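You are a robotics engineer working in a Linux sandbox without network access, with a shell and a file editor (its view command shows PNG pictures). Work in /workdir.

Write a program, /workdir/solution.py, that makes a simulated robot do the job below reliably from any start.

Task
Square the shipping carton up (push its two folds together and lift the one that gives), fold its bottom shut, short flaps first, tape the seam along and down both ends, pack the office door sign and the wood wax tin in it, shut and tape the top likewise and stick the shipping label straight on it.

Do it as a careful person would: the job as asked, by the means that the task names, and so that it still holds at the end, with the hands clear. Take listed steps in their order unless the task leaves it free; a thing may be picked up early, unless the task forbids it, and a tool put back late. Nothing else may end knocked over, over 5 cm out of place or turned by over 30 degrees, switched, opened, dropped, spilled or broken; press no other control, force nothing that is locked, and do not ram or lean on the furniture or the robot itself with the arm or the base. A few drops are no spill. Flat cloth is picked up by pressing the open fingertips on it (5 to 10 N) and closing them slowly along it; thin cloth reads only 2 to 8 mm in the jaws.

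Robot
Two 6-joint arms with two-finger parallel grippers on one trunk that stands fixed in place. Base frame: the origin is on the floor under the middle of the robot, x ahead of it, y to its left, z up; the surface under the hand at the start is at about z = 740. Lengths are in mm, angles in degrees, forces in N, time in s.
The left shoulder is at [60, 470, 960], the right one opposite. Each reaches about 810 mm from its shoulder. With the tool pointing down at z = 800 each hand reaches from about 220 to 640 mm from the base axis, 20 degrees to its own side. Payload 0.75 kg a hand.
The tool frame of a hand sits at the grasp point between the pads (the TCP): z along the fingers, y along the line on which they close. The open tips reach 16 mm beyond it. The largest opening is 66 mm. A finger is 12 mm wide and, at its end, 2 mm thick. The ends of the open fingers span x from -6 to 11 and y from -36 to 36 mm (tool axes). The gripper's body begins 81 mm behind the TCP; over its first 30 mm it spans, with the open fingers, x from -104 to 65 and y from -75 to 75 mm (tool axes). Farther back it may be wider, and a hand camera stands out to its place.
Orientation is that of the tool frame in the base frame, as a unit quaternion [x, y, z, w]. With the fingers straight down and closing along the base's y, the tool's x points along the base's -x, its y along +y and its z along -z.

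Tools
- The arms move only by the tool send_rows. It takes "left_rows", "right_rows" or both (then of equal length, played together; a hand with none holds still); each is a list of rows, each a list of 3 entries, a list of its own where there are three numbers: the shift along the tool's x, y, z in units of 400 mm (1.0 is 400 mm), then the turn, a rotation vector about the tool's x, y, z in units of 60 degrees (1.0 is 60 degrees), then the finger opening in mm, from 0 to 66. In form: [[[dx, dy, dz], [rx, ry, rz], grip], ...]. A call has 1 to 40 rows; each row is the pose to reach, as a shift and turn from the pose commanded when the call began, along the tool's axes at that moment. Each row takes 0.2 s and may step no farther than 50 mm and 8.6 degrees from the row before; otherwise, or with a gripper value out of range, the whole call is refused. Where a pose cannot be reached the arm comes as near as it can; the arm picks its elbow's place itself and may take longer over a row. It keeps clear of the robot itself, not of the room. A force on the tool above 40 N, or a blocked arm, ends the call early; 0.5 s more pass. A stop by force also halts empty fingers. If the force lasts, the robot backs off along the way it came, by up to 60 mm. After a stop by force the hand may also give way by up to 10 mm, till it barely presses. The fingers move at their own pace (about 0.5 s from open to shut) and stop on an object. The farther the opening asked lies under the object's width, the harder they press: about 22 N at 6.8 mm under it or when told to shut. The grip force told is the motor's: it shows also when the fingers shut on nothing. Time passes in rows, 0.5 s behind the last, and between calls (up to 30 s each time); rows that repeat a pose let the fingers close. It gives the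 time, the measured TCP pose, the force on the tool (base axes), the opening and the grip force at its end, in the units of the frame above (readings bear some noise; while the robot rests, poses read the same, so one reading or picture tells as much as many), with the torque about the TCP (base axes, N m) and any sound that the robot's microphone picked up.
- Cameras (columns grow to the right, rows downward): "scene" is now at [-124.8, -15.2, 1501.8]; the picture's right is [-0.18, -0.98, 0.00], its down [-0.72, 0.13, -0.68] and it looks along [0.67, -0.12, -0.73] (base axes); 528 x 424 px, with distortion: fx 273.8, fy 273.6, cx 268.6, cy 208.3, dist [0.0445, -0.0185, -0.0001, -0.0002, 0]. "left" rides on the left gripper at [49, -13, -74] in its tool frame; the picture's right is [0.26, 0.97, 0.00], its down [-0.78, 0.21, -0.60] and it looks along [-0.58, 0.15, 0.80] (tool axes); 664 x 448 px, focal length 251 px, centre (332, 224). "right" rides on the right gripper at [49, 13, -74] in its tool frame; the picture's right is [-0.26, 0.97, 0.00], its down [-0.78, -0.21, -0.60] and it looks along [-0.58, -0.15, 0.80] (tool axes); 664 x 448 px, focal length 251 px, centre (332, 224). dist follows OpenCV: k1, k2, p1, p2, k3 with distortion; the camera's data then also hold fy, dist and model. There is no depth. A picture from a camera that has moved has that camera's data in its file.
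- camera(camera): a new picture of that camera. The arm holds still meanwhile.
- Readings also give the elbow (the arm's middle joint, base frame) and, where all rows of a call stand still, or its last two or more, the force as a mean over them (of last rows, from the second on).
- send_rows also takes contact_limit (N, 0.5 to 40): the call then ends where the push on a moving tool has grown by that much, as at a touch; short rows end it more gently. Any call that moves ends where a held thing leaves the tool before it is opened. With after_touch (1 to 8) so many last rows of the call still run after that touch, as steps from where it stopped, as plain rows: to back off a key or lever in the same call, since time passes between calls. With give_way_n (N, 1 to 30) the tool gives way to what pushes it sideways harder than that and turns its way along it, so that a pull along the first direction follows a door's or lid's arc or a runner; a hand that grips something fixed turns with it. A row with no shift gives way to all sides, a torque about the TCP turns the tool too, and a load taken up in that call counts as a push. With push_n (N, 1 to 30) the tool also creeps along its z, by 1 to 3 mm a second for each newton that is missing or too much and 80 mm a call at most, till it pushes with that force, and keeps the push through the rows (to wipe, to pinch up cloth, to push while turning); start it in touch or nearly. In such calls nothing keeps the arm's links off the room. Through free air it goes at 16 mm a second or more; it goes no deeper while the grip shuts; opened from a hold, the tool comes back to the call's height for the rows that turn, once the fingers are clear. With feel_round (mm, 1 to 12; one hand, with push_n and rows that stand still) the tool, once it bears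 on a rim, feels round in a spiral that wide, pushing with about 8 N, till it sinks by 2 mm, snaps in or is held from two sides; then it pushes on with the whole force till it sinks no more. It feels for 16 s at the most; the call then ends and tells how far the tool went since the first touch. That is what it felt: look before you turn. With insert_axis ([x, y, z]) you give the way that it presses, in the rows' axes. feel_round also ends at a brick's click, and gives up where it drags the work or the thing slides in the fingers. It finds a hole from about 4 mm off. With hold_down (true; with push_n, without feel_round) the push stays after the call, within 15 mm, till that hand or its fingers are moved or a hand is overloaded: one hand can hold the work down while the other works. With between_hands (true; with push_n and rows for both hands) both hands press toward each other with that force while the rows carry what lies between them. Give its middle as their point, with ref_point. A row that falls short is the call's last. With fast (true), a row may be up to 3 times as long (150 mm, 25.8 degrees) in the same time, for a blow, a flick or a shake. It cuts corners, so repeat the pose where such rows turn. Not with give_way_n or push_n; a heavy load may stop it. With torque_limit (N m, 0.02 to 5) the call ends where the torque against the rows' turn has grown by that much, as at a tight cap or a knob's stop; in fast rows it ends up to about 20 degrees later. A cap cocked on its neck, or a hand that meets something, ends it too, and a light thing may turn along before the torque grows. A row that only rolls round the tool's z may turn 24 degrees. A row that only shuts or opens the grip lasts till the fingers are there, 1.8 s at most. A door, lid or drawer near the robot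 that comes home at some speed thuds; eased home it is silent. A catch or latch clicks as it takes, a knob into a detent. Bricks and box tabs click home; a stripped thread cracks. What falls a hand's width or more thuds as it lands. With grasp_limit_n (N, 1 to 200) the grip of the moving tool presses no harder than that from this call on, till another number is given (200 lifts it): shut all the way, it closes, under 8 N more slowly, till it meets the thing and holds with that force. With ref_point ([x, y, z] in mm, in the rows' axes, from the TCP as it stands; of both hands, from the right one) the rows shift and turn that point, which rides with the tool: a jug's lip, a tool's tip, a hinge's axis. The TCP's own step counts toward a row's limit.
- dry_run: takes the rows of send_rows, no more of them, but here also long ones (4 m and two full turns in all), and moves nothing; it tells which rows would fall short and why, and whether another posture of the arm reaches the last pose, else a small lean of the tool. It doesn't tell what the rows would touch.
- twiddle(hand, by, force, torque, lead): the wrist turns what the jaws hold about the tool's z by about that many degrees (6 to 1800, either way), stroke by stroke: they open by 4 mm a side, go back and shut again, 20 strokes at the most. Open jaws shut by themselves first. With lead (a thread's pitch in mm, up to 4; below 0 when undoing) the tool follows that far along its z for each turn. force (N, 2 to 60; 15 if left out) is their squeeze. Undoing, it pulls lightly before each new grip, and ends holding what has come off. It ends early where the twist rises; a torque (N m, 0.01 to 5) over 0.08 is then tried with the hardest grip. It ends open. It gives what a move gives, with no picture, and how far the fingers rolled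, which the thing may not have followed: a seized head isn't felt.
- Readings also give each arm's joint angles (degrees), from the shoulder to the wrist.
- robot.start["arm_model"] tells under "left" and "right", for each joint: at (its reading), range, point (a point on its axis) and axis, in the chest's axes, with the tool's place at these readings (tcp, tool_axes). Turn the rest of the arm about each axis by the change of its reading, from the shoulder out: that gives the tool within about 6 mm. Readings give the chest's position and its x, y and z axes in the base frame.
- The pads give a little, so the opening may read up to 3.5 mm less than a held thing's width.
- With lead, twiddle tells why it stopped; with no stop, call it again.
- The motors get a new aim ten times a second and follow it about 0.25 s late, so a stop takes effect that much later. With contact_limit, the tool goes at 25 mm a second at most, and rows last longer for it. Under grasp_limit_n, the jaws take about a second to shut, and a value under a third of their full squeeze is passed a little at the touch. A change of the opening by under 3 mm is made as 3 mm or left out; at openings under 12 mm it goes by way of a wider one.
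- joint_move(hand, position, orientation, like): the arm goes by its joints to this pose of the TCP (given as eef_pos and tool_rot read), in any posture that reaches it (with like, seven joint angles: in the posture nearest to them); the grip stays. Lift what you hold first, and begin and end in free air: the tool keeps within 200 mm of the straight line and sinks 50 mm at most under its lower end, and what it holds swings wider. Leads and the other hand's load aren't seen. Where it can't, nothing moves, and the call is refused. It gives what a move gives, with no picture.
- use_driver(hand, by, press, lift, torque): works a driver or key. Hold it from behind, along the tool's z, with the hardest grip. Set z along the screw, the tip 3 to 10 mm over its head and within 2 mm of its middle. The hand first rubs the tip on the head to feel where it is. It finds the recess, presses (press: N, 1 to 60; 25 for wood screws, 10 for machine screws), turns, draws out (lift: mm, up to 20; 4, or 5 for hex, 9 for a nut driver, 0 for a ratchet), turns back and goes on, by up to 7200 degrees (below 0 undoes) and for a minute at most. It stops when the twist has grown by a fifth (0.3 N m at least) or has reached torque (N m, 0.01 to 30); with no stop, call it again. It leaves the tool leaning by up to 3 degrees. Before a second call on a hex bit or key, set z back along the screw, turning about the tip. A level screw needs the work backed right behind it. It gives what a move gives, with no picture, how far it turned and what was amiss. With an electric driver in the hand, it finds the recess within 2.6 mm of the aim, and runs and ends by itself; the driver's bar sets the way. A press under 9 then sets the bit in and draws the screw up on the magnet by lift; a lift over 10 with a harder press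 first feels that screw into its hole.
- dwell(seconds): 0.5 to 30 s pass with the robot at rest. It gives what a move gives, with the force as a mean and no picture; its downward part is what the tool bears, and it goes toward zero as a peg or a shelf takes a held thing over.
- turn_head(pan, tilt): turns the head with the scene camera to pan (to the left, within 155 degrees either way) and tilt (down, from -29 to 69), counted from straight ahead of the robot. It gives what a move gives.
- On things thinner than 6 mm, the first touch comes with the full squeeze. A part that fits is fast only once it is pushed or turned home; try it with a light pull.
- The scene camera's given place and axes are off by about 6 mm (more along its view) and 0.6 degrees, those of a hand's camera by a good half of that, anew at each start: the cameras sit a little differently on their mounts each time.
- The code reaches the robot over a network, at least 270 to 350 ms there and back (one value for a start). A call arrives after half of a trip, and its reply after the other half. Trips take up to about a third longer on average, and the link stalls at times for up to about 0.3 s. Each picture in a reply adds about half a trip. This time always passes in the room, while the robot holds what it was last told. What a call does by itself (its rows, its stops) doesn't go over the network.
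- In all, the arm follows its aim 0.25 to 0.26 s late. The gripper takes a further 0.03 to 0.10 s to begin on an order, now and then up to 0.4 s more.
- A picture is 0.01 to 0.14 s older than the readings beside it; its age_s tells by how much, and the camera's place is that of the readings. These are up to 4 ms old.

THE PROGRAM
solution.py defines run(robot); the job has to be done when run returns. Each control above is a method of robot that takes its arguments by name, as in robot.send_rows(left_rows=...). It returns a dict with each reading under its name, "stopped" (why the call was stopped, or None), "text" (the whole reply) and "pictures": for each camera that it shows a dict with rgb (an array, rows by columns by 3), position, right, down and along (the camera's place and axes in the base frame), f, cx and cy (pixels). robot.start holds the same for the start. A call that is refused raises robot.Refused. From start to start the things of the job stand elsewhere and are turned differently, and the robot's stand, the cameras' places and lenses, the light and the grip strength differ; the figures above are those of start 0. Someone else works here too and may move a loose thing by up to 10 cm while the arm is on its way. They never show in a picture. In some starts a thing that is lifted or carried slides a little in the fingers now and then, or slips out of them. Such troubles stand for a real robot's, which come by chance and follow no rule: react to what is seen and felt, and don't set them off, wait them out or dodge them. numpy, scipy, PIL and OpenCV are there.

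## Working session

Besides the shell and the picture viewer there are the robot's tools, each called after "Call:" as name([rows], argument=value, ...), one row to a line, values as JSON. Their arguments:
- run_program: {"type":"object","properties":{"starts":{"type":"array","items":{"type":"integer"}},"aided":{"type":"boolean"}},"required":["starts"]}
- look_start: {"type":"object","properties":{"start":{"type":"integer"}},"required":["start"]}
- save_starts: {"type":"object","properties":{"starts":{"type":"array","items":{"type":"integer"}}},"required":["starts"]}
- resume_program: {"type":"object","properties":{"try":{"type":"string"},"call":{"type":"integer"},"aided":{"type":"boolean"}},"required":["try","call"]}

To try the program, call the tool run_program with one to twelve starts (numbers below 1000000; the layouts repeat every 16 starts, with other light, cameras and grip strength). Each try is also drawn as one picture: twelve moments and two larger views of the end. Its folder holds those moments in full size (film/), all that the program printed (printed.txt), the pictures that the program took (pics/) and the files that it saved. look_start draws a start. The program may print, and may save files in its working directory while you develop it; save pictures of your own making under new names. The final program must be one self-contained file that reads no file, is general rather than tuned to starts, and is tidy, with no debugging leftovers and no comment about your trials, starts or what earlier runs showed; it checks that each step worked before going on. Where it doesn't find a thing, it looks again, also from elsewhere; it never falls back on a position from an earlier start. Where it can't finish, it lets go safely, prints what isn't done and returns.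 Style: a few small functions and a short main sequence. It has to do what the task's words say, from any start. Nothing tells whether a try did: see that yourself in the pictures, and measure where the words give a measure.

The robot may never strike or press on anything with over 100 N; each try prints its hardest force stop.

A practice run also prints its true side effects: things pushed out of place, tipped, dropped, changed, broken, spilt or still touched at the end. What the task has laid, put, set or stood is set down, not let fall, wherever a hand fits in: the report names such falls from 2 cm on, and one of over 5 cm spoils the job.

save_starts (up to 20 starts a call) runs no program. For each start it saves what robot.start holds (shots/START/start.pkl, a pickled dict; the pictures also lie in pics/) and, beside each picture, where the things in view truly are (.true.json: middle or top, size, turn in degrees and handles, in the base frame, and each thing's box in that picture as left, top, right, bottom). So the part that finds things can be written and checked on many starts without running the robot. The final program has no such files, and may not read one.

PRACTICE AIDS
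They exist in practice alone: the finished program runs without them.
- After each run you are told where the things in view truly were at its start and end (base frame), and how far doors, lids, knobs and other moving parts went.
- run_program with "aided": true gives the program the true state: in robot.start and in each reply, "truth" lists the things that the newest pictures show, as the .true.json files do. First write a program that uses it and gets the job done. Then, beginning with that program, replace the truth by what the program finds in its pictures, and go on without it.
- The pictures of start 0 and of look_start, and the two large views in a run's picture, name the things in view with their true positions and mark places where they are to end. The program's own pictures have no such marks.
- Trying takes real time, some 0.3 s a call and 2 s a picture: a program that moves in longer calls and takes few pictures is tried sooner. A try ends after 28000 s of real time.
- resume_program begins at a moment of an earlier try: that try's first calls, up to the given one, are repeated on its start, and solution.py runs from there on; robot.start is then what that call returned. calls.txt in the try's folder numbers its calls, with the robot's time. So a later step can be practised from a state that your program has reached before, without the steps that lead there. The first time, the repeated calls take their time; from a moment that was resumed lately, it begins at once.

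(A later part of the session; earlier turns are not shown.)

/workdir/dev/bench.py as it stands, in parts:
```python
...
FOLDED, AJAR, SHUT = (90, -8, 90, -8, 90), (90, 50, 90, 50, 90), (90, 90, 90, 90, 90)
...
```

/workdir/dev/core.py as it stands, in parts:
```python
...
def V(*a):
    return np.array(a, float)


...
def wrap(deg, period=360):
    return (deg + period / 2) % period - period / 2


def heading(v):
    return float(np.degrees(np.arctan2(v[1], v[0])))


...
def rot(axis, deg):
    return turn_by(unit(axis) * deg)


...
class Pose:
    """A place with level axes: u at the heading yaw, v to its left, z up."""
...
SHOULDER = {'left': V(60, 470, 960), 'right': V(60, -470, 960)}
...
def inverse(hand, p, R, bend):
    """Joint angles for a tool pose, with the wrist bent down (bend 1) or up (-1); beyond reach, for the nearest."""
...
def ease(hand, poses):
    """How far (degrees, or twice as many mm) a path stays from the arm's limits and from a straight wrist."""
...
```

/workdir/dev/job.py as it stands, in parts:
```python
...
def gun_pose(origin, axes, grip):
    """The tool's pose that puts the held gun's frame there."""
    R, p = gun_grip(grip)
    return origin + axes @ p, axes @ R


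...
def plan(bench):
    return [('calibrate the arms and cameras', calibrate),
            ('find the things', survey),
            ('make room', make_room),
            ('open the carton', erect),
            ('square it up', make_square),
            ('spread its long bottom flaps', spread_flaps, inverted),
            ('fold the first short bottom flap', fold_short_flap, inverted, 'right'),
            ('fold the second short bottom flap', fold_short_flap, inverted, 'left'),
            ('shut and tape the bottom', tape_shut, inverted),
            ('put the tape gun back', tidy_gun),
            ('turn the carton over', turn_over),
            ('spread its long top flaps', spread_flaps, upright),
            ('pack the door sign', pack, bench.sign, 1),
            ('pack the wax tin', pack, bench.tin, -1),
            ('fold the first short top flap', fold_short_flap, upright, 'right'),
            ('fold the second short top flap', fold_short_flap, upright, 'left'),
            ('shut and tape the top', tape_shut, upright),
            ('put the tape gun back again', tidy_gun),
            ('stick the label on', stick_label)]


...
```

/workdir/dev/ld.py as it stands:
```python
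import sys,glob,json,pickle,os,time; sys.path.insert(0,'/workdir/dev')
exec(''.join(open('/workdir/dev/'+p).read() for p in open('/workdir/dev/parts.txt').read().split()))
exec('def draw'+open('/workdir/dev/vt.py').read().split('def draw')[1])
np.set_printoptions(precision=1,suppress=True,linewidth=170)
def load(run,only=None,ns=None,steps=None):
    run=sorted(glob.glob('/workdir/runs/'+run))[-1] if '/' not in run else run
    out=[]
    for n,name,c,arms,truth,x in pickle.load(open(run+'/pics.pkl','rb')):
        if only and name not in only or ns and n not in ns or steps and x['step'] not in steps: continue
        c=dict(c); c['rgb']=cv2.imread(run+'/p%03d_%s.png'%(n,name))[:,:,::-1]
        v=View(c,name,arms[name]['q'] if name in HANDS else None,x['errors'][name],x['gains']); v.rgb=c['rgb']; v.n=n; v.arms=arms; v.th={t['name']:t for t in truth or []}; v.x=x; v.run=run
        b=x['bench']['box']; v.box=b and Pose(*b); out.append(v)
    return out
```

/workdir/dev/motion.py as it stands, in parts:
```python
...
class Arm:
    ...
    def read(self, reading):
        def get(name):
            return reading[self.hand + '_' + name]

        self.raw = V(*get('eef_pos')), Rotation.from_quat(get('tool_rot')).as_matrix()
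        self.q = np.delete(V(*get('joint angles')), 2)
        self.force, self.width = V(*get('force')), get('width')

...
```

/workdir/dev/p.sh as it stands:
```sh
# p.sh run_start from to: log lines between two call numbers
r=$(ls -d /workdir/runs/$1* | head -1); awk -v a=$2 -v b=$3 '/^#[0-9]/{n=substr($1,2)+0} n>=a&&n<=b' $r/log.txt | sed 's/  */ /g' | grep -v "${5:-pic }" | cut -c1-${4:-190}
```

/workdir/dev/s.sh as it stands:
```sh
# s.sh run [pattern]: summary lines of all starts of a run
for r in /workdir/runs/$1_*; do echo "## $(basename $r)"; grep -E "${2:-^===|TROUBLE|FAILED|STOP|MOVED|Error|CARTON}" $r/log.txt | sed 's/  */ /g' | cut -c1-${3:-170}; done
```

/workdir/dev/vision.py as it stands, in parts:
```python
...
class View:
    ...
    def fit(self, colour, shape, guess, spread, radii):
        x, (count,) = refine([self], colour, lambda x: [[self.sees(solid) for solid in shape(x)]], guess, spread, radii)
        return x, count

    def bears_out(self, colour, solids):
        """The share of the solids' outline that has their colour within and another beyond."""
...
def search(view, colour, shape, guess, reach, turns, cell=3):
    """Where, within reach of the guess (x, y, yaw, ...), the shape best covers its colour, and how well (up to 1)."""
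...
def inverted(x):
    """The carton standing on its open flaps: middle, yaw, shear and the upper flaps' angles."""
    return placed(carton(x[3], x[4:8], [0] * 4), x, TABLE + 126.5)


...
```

```bash
cd /workdir; sh dev/s.sh 079 "^=== (5|6|7|8|9|10|11) |TROUBLE|STOP|depth|TAPED [01]" 110 | sed 's/ fold the//; s/ \[.*mid/ mid/' | cut -c1-110 | head -90
```

```text
## 079_start0
=== 5 spread its long bottom flaps #185 406s
=== 6 first short bottom flap #194 431s
 depth 42.67226406655948
=== 7 second short bottom flap #213 489s
 depth 45.08998237861374
=== 8 shut and tape the bottom #241 570s
 TAPED 0.0 mid [99 99 99 99 99 99]
 TAPED 1.0 mid [-1 -1 -1 -1 -2 0]
=== 9 put the tape gun back #325 790s
=== 10 turn the carton over #326 790s
 TAPED 1.0 mid [-1 -1 -1 -1 -2 1]
 TAPED 0.06666666666666667 mid [99 99 99 99 -6 99]
=== 11 spread its long top flaps #356 871s
#364 891s spread_flaps L[377 -48 894] e[1 -9 8] F[2 -4 3] w0 R[295 -85 898] e[-9 10 9] F[1 -2 -1] w0 STOP row 
*** TROUBLE stopped in row 5 (right hand): the arm was blocked (hand on the other arm); the commanded pose is 
#366 896s back_off L[368 -18 944] e[1 -9 8] F[3 -1 0] w30 STOP row 11 (left hand): the force on the tool passe
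#381 936s spread_flaps L[401 -43 892] e[1 -9 8] F[4 -6 -1] w0 R[289 -75 899] e[-8 9 9] F[-2 -1 0] w0 STOP row 
*** TROUBLE stopped in row 7 (right hand): the arm was blocked (hand on the other arm); the commanded pose is 
#383 941s back_off L[396 -18 957] e[1 -9 8] F[2 0 -4] w30 STOP row 11 (left hand): the force on the tool passe
## 079_start10
=== 5 spread its long bottom flaps #184 414s
=== 6 first short bottom flap #193 440s
 depth 43.18353653383531
=== 7 second short bottom flap #212 499s
 depth 46.49831753634339
=== 8 shut and tape the bottom #240 582s
 TAPED 0.0 mid [99 99 99 99 99 99]
 TAPED 1.0 mid [1 0 0 -2 -3 1]
=== 9 put the tape gun back #326 809s
=== 10 turn the carton over #327 809s
 TAPED 1.0 mid [1 0 0 -1 -3 1]
 TAPED 0.0 mid [99 99 99 99 99 99]
=== 11 spread its long top flaps #356 890s
#364 911s spread_flaps L[418 -22 894] e[0 -9 9] F[1 -3 3] w0 R[338 -58 903] e[-8 10 9] F[1 0 -1] w0 STOP row 6
*** TROUBLE stopped in row 6 (right hand): the arm was blocked (hand on the other arm); the commanded pose is 
#366 916s back_off L[410 4 951] e[0 -9 8] F[0 0 0] w30 STOP row 11 (left hand): the force on the tool passed i
#382 959s spread_flaps L[434 -17 893] e[0 -10 8] F[3 -5 3] w0 R[357 -54 902] e[-8 10 9] F[0 2 -2] w0 STOP row 
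*** TROUBLE stopped in row 5 (right hand): the arm was blocked (hand on the other arm); the commanded pose is 
#384 964s back_off L[426 8 951] e[0 -10 9] F[3 -2 1] w30 STOP row 11 (left hand): the force on the tool passed
## 079_start13
=== 5 spread its long bottom flaps #149 332s
=== 6 first short bottom flap #158 358s
 depth 51.063512768825035
=== 7 second short bottom flap #177 418s
 depth 54.94883710151396
=== 8 shut and tape the bottom #205 500s
*** TROUBLE the carton is not as it should be
*** TROUBLE the carton is not as it should be
## 079_start15
=== 5 spread its long bottom flaps #138 294s
=== 6 first short bottom flap #147 318s
 depth 44.515224821116476
=== 7 second short bottom flap #166 376s
 depth 44.84446620610447
=== 8 shut and tape the bottom #194 455s
 TAPED 0.0 mid [99 99 99 99 99 99]
 TAPED 1.0 mid [-1 -1 -1 -2 -2 2]
=== 9 put the tape gun back #280 671s
=== 10 turn the carton over #281 671s
 TAPED 1.0 mid [-1 -1 -1 -2 -2 1]
 TAPED 0.0 mid [99 99 99 99 99 99]
=== 11 spread its long top flaps #311 751s
#319 770s spread_flaps L[390 -47 893] e[1 -10 9] F[2 -2 3] w0 R[309 -84 902] e[-9 9 8] F[1 -2 -2] w0 STOP row 
*** TROUBLE stopped in row 5 (right hand): the arm was blocked (hand on the other arm); the commanded pose is 
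#321 775s back_off L[381 -18 938] e[0 -9 9] F[4 -4 4] w30 STOP row 11 (left hand): the force on the tool passe
#337 815s spread_flaps L[405 -42 893] e[-2 -10 8] F[5 -5 4] w0 R[322 -79 903] e[-9 10 8] F[1 -1 -2] w0 STOP ro
*** TROUBLE stopped in row 5 (right hand): the arm was blocked (hand on the other arm); the commanded pose is 
#339 820s back_off L[395 -13 941] e[-2 -9 8] F[4 -6 4] w30 STOP row 11 (left hand): the force on the tool pass
## 079_start8
*** TROUBLE the wax tin was missed
=== 5 spread its long bottom flaps #173 368s
=== 6 first short bottom flap #182 392s
 depth 42.88796265840563
=== 7 second short bottom flap #201 451s
 depth 45.30964625929937
=== 8 shut and tape the bottom #229 531s
 TAPED 0.0 mid [99 99 99 99 99 99]
#259 611s take_gun R[467 -470 820] e[1 2 0] F[0 1 1] w60 STOP ut of reach Bbf=90 Btf=-2 C[390 -59 869] y147 t9
*** TROUBLE a pose is out of reach
 TAPED 0.0 mid [99 99 4 99 99 99]
#297 716s take_gun R[468 -468 820] e[2 2 1] F[1 1 0] w60 STOP ut of reach Bbf=90 Btf=-2 C[400 -73 870] y139 t9
*** TROUBLE a pose is out of reach
```

```bash
cd /workdir; for s in 0 15 10 13 8; do echo "## $s"; awk '/=== 5/,/=== 9/' runs/079_start$s/log.txt | grep CARTON | sed 's/  */ /g; s/CARTON inverted//; s/ C\[.*t9.//' | uniq | cut -c1-90; done
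```

```text
## 0
  0.86 [333 -86 -32 85 -3 2 0 -3] err [-9 -2 -1] Bbf=-1 lbf=1 lw=85
  0.89 [334 -87 -44 92 -9 3 -6 -3] err [-2 -8 -1] Bbf=-8 lbf=1 lw=92
  0.90 [332 -87 -43 89 -9 90 -7 -2] err [-5 -5 0] Bbf=-8 lbf=86 lw=90
  0.91 [336 -91 -37 87 -6 90 -6 -2] err [-8 -4 0] Bbf=-6 lbf=86 lw=87
  0.88 [327 -88 -38 89 -8 90 -6 84] err [-5 -6 -1] Bbf=-8 lbf=86 lw=91
  0.87 [327 -88 -38 89 -8 90 -6 84] err [-5 -6 -1] Bbf=-8 lbf=86 lw=91
  0.85 [339 -112 -38 88 -8 90 -6 85] err [-6 -5 -1] Bbf=-8 Btf=2 lbf=86 lw=89
  0.76 [339 -110 -33 92 90 90 90 90] err [-7 -8 0] Bbf=90 Btf=-4 fbf=90 ftf=5 lbf=90 lw=92
  0.88 [332 -104 -33 91 90 90 90 90] err [-4 -7 0] Bbf=90 lbf=90 lw=92
## 15
  0.93 [336 -90 -33 87 -2 0 -1 1] err [-5 5 0] Bbf=-2 lw=88
  0.91 [335 -88 -44 93 -8 0 -7 0] err [1 0 0] Bbf=-7 lw=93
  0.88 [333 -87 -44 88 -8 90 -7 -1] err [-4 5 0] Bbf=-7 lbf=90 lw=89
  0.88 [336 -85 -37 86 -5 90 -6 0] err [-8 6 0] Bbf=-5 lbf=90 lw=88
  0.81 [325 -80 -36 90 -7 90 -6 90] err [-3 4 0] Bbf=-7 lbf=90 lw=92
  0.71 [337 -122 -37 85 -7 90 -6 90] err [-8 7 0] Bbf=-7 lbf=90 lw=87 rbf=83
  0.70 [342 -117 -32 90 90 90 90 90] err [-5 1 1] Bbf=90 Btf=-4 fbf=90 ftf=6 lbf=90 lw=92
  0.86 [336 -111 -32 91 90 90 90 90] err [-1 2 0] Bbf=90 lbf=90 lw=92 rbf=90
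## 10
  0.88 [358 -90 -33 87 -2 0 -1 0] err [4 4 0] Bbf=-2 lw=88
  0.89 [359 -89 -44 92 -9 1 -7 -2] err [9 0 1] Bbf=-8 lw=92
  0.93 [356 -88 -44 89 -8 90 -8 0] err [4 3 1] Bbf=-8 lbf=87 lw=90
  0.92 [357 -88 -44 89 -8 90 -8 0] err [5 3 1] Bbf=-8 lbf=87 lw=90
  0.89 [358 -87 -37 86 -6 90 -7 1] err [0 6 0] Bbf=-6 lbf=86 lw=87
  0.84 [350 -80 -35 91 -7 90 -7 81] err [4 2 1] Bbf=-8 lbf=86
  0.84 [361 -127 -38 86 -7 90 -8 84] err [1 5 1] Bbf=-8 Btf=1 lbf=86 lw=88 rbf=85
  0.68 [364 -123 -35 91 90 90 90 90] err [8 1 1] Bbf=89 Btf=-1 fbf=90 ftf=3 lbf=90 lw=92 r
  0.90 [357 -117 -35 90 90 90 90 90] err [5 2 1] Bbf=90 lbf=90 lw=92 rbf=90
## 13
  0.86 [406 -93 -33 88 -3 0 -1 0] err [2 0 0] Bbf=-3
  0.87 [395 -94 -44 92 -9 0 -7 -1] err [7 -2 0] Bbf=-7 lw=91
  0.83 [395 -95 -44 89 -8 90 -7 0] err [3 -1 -1] Bbf=-7 lbf=92 lw=89
  0.83 [395 -95 -44 88 -8 90 -7 1] err [3 -1 -1] Bbf=-7 lbf=92 lw=89
  0.81 [411 -100 -35 86 -7 90 -6 0] err [0 1 0] Bbf=-7
  0.77 [403 -95 -34 90 -8 90 -6 90] err [4 -3 0] Bbf=-7 lbf=92
  0.78 [403 -95 -34 90 -8 90 -6 90] err [4 -3 0] Bbf=-7 lbf=92
  0.46 [440 -145 -89 89 50 90 50 90] err [32 15 -43] Bbf=-6 Btf=1 lbf=92 lw=88 rbf=88
  0.45 [441 -146 -89 89 90 90 90 90] err [33 14 -43] Bbf=-6 Btf=1 lbf=92 lw=88 rbf=88
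## 8
  0.83 [352 -86 -32 86 -3 3 0 -4] err [2 -1 0] Bbf=-1 lbf=1
  0.84 [350 -87 -43 91 -9 3 -7 -4] err [7 -5 1] Bbf=-7 lbf=1 lw=91
  0.88 [348 -87 -43 88 -9 90 -7 1] err [3 -2 0] Bbf=-7 lbf=86 lw=90
  0.87 [347 -87 -43 88 -9 90 -8 1] err [2 -2 0] Bbf=-7 lbf=86 lw=90
  0.84 [357 -83 -33 85 -6 90 -5 1] err [0 0 1] Bbf=-5 lbf=86
  0.78 [344 -81 -32 90 -8 90 -5 82] err [5 -5 0] Bbf=-8 lbf=86
  0.77 [344 -81 -32 90 -7 90 -6 82] err [5 -5 0] Bbf=-8 lbf=86
  0.84 [355 -129 -41 86 -8 90 -6 82] err [1 -1 0] Bbf=-8 Btf=1 lbf=86 lw=88 rbf=85
  0.73 [354 -129 -33 91 90 90 90 90] err [6 -6 0] Bbf=90 Btf=-2 fbf=90 ftf=4 lbf=90 lw=92 
  0.90 [351 -101 -19 91 52 90 54 90] err [7 -4 0] Bbf=53 lbf=89 rbf=89
  0.90 [357 -141 -41 88 50 90 53 90] err [4 -4 0] Bbf=52 fbf=53 lbf=88 lw=90 rbf=87
  0.73 [356 -136 -40 90 90 90 90 90] err [6 -5 1] Bbf=90 Btf=-2 fbf=90 ftf=6 lw=92 rbf=90
```

```bash
cd /workdir; sh dev/p.sh 079_start8 252 262 150 ZZZ | sed 's/Bbf.*//'; grep -B14 "wax tin was missed" runs/079_start8/log.txt | cut -c1-130 | sed 's/ Bw=.*//; s/ C\[.*//'; grep -n "pic scene" runs/079_start13/log.txt | tail -3; cat > dev/a.py <<'E'
from ld import *
v=load('079_start13',only=['scene'])[-1]
im=v.rgb.copy(); m=v.colours['card'][1]; t=v.table
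o=im.copy(); o[m]=(255,0,0); o[t]=(0,0,255)
c=np.hstack([im[90:300,200:400],o[90:300,200:400]]); cv2.imwrite('/tmp/m.png',cv2.resize(c,None,fx=3,fy=3,interpolation=cv2.INTER_CUBIC)[:,:,::-1])
print(v.box.values)
for st in (FOLDED,AJAR):
    x=V(408,-160,-46,*st); print(search(v,'card',inverted,x,6,[0])[0], search(v,'card',inverted,x,130,range(-40,41,5),5), v.bears_out('card',inverted(v.fit('card',inverted,x,(15,15,6,10,15,15,15,15),(6,4,3,2,2))[0])))
E
cd dev; python3 a.py
```

```text
#252 593s shut_long_flaps R[410 -215 1038] e[-1 2 -15] F[-2 0 -1] w0 
#253 597s shut_long_flaps R[230 -489 1069] e[0 1 -1] F[1 0 2] w0 
#254 pic scene
 CARTON inverted 0.73 [354 -129 -33 91 90 90 90 90] err [6 -6 0] 
#255 pic scene
 SIGHT tape gun scene 0.78 [513 -458 -4] None
#256 604s close_in R[365 -481 953] e[-2 -1 -3] F[-1 1 1] w60 
#257 609s close_in R[461 -470 866] e[-7 1 -7] F[-4 0 0] w60 
#258 pic right
 SIGHT tape gun right 0.72 [510 -458 -4] err [ 2.8 -3.4 0. ]
 ! right hand out of reach, approached as far as the arm can: row 3 (row 3: the arm can't take that pose from this posture; short by 19.0 mm and 0.0 d
#259 611s take_gun R[467 -470 820] e[1 2 0] F[0 1 1] w60 STOP ut of reach 
*** TROUBLE a pose is out of reach
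#260 613s back_off L[289 -97 932] e[-13 -19 34] F[1 -1 16] w44 
#261 616s back_off L[268 -81 1013] e[-19 -14 -17] F[0 0 -2] w44 
#262 617s back_off R[466 -470 818] e[0 2 -1] F[0 0 0] w60 
#45 pic scene
   SIGHT door sign scene 0.77 [409 140 -5] err [ 2.9 -2.3  1.5]
#46 pic scene
   SIGHT wax tin scene 0.87 [427 255 0] err [ 3.9 -3.1  0. ]
#47 pic scene
#48 105s close_in L[393 278 859] e[-4 5 -6] F[-2 1 0] w66  lw=2
#49 pic left
   SIGHT wax tin left 0.95 [431 254 0] err [ 7.6 -3.8  0. ]
#50 107s pick_up L[424 259 788] e[-7 5 -7] F[-2 2 1] w66 
#51 108s pick_up L[431 254 793] e[0 0 -2] F[-2 2 0] w66 
#52 109s pick_up L[432 254 793] e[1 -1 -2] F[0 0 -1] w66 
#53 110s pick_up L[432 253 793] e[2 -1 -2] F[2 -1 -1] w66 
#54 112s pick_up L[435 252 769] e[5 -2 8] F[1 0 1] w66 
#55 114s pick_up L[434 252 768] e[3 -2 7] F[0 0 2] w0 
*** TROUBLE the wax tin was missed
194:#209 pic scene
201:#216 pic scene
210:#222 pic scene
[ 407.  -170.2  -48.4]
0.7623428106307983 (0.6914297342300415, array([ 448., -150.,  -86.,   90.,   -8.,   90.,   -8.,   90.])) 0.810219
0.7047837972640991 (0.7021356225013733, array([ 438., -150.,  -86.,   90.,   50.,   90.,   50.,   90.])) 0.6048387
```

View /tmp/m.png

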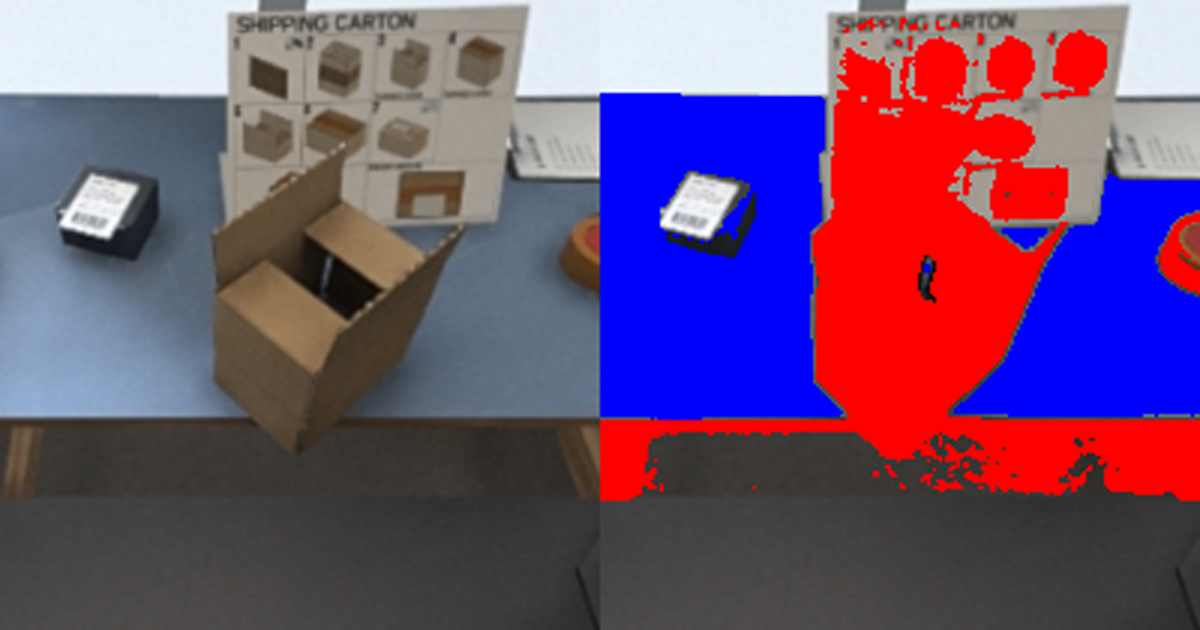

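```bash
cd /workdir/dev; cat > a.py <<'E'
from ld import *
import re
for run in sorted(glob.glob('/workdir/runs/079_*'))+['/workdir/runs/075_start4','/workdir/runs/075_start11','/workdir/runs/074_start0']+sorted(glob.glob('/workdir/runs/066_*'))[-3:]:
    log=open(run+'/log.txt').read().split('\n'); hov=[int(l[1:].split()[0]) for l,m in zip(log,log[1:]) if 'pic scene' in l and m.startswith('#') and 'pic' not in m and ('carry' in m or 'swivel' in m or 'flap' in m or 'roll' in m or 'pack' in m or 'square' in m or 'drag' in m or 'stand' in m)]
    out={th:[] for th in (.07,.12,.16)}; W=[]
    for v in load(run,only=['scene'],ns=hov):
        b=v.x['bench']
        if not b['shape']: continue
        shape=globals()[b['shape']]; x=np.r_[v.box.values,b['state']]
        r,g,bl=(cv2.GaussianBlur(v.rgb.astype(np.float32),(0,0),.6)*v.gains).transpose(2,0,1); red=(r-g)/(r+g+20)
        for th in out:
            v.colours['k']=(None,(v.warm>th)&(red<.2),v.table)
            here,around=(search(v,'k',shape,x,reach,turns)[0] for reach,turns in ((6,[0]),(120,range(-30,31,6))))
            x2=x.copy(); x2[:2]+=(35,35); far=search(v,'k',shape,x2,6,[0])[0]
            out[th].append((here-around,far-around,here))
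    print(run[-11:],len(out[.07]),' | '.join('%.2f: same %.2f moved %.2f here %.2f'%(th,min(a for a,_,_ in o),max(a for _,a,_ in o),np.median([a for _,_,a in o])) for th,o in out.items() if o))
E
python3 a.py
```

```text
/079_start0 17 0.07: same 0.00 moved -0.21 here 0.81 | 0.12: same 0.00 moved -0.22 here 0.78 | 0.16: same 0.00 moved -0.21 here 0.76
079_start10 17 0.07: same -0.07 moved -0.22 here 0.83 | 0.12: same -0.06 moved -0.22 here 0.82 | 0.16: same -0.05 moved -0.22 here 0.80
079_start13 9 0.07: same 0.00 moved -0.14 here 0.76 | 0.12: same 0.00 moved -0.18 here 0.77 | 0.16: same 0.00 moved -0.18 here 0.74
079_start15 14 0.07: same 0.00 moved -0.23 here 0.78 | 0.12: same 0.00 moved -0.23 here 0.76 | 0.16: same 0.00 moved -0.22 here 0.75
/079_start8 13 0.07: same 0.00 moved -0.25 here 0.82 | 0.12: same 0.00 moved -0.25 here 0.81 | 0.16: same 0.00 moved -0.24 here 0.79
/075_start4 7 0.07: same 0.00 moved -0.24 here 0.81 | 0.12: same 0.00 moved -0.24 here 0.79 | 0.16: same 0.00 moved -0.23 here 0.76
075_start11 7 0.07: same 0.00 moved -0.32 here 0.83 | 0.12: same 0.00 moved -0.31 here 0.78 | 0.16: same 0.00 moved -0.30 here 0.75
/074_start0 10 0.07: same 0.00 moved -0.29 here 0.80 | 0.12: same 0.00 moved -0.28 here 0.79 | 0.16: same 0.00 moved -0.27 here 0.76
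066_start15 12 0.07: same 0.00 moved -0.14 here 0.82 | 0.12: same 0.00 moved -0.14 here 0.81 | 0.16: same 0.00 moved -0.13 here 0.79
/066_start2 32 0.07: same -0.00 moved -0.14 here 0.81 | 0.12: same 0.00 moved -0.13 here 0.79 | 0.16: same 0.00 moved -0.12 here 0.76
/066_start8 32 0.07: same -0.01 moved -0.28 here 0.79 | 0.12: same -0.01 moved -0.29 here 0.78 | 0.16: same -0.00 moved -0.29 here 0.75
```

```bash
cd /workdir/dev; cat > a.py <<'E'
from ld import *
DB=json.load(open('layouts.json'))
for s,(e,L) in enumerate(DB):
    g=Pose(*L[2]); o='%2d %s d%.0f take'%(s,g.values,wrap(g.yaw-heading(g.o-SHOULDER['right'])))
    def path(pitch,dy,zs): return [gun_pose(g(0,0,29+z),rot(Z,g.yaw+dy),(pitch,-46,-6,0,0,0)) for z in zs]
    for pitch in (33,26,20,14): o+=' %3.0f'%ease('right',path(pitch,0,range(0,281,20)))
    o+=' | return'
    for dy in (-18,-12,-6,0,6,12,18): 
        P=path(50,dy,range(0,281,20)); o+=' %3.0f/%-3.0f'%(ease('right',P),abs(inverse('right',*P[0],1)[3]))
    print(o)
E
python3 a.py; for s in 0 10 15; do grep -E "return_gun|take_gun" ../runs/079_start$s/log.txt | tail -9 | cut -c1-75 | sed 's/ Bbf.*//' | tail -6; grep GRIP ../runs/079_start$s/log.txt; done
```

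```text
 0 [ 443. -514.    5.] d12 take   4   1   1   7 | return  -2/172  -5/176   5/164  13/152  20/140  23/128  27/117
 1 [ 460. -479.   17.] d18 take   9   5   5  11 | return  -4/175   5/163  13/151  20/139  27/127  30/115  34/104
 2 [ 450. -567.    7.] d21 take  11   6   7  12 | return   0/169   9/157  16/145  23/133  28/121  32/110  36/99 
 3 [ 492. -563.   14.] d26 take  13  10  13  18 | return   6/159  14/146  20/133  26/121  31/109  34/98   32/89 
 4 [ 495. -493.   17.] d20 take   9   6   9  15 | return  -2/171   6/159  14/146  20/134  26/122  31/110  34/99 
 5 [ 465. -586.    0.] d16 take   7   3   6  12 | return  -7/179   1/167   9/155  17/143  23/131  29/119  33/107
 6 [ 534. -641.   24.] d44 take  27  27  29  30 | return  23/116  29/104  29/93   27/84   25/76   23/69   20/64 
 7 [ 477. -532.   20.] d28 take  15  11  12  17 | return  10/154  17/142  24/130  29/118  33/106  35/96   33/86 
 8 [ 525. -460.   -5.] d-6 take  -4  -4  -2  -3 | return  20/132  13/145   6/158  -2/171  -6/176   2/163  10/150
 9 [ 476. -457.   11.] d9 take   2  -1   2   8 | return   1/167  -7/179   0/169   8/157  16/144  23/132  28/120
10 [ 552. -541.   15.] d23 take  11  12  17  23 | return   1/163   8/149  15/136  21/122  27/110  30/99   29/89 
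11 [ 477. -451.   30.] d27 take  14  10  11  16 | return   9/156  16/144  23/132  28/120  33/108  35/98   34/88 
12 [ 439. -516.   10.] d17 take   8   4   3   8 | return  -6/177   4/165  12/153  19/141  22/130  26/118  30/107
13 [ 549. -580.    0.] d13 take   3   6  12  10 | return  -3/172  -4/174   3/160  10/146  17/132  22/119  28/106
14 [ 456. -607.    8.] d27 take  14  10  11  16 | return   8/157  16/145  22/132  28/120  33/109  35/98   34/88 
15 [ 372. -580.   20.] d39 take  22  16  13  13 | return  12/131  16/120  20/109  24/99   28/89   33/81   36/73 
#316 771s return_gun R[372 -540 778] e[-7 4 -8] F[-2 1 -1] w22 
#317 772s return_gun R[377 -543 781] e[-3 1 -6] F[-2 0 -8] w22 
#318 773s return_gun R[380 -545 786] e[0 -1 -1] F[-1 -1 -7] w22 
#319 776s return_gun R[383 -548 760] e[3 -4 -10] F[-6 1 12] w22 
#320 778s return_gun R[385 -547 762] e[5 -3 -9] F[-4 1 2] w60 
#321 780s return_gun R[387 -548 889] e[7 -4 -12] F[-1 0 -2] w60 
   GRIP [ 49.4 -50.6  -7.6  -1.7  -1.1  -1.4] [ 6.5 -0.3 -8.3]
   GRIP [ 50.7 -55.  -12.3  -2.9  -1.4  -0.9] [ -6.7   5.3 -10.9]
#317 789s return_gun R[487 -569 778] e[-8 7 -11] F[-3 2 -1] w22 
#318 790s return_gun R[494 -575 784] e[-1 0 -6] F[-2 2 -3] w22 
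#319 791s return_gun R[495 -576 785] e[0 0 -4] F[0 0 -6] w22 
#320 795s return_gun R[496 -578 770] e[1 -2 -4] F[-2 1 -1] w22 
#321 797s return_gun R[498 -578 772] e[3 -3 -2] F[-2 2 1] w60 
#322 799s return_gun R[498 -578 893] e[3 -2 -10] F[-1 -1 -3] w60 
   GRIP [ 50.9 -48.2  -3.2  -0.8  -0.7  -1.4] [-5.8 -3.9  4.6]
   GRIP [ 53.5 -44.5  -9.6  -5.3  -4.1  -3.1] [ 6.3 -1.8  1.4]
#269 650s return_gun R[337 -616 849] e[-2 3 -3] F[1 0 -3] w22 
#272 653s return_gun R[336 -613 789] e[-4 7 -4] F[0 2 -1] w22 
#273 654s return_gun R[340 -621 792] e[0 -1 -2] F[-1 2 -2] w22 
#274 657s return_gun R[340 -622 765] e[0 -2 -13] F[2 2 -4] w22 
#275 659s return_gun R[341 -621 767] e[1 -1 -11] F[0 1 -2] w60 
#276 661s return_gun R[342 -624 893] e[2 -4 -14] F[0 1 -3] w60 
   GRIP [ 51.4 -43.2  -6.7  -1.7  -0.2  -3.9] [-1.3  8.1  2.2]
   GRIP [ 52.2 -42.6  -5.8  -4.1  -3.2  -1.6] [-2.8 -7.4 -2.9]
```

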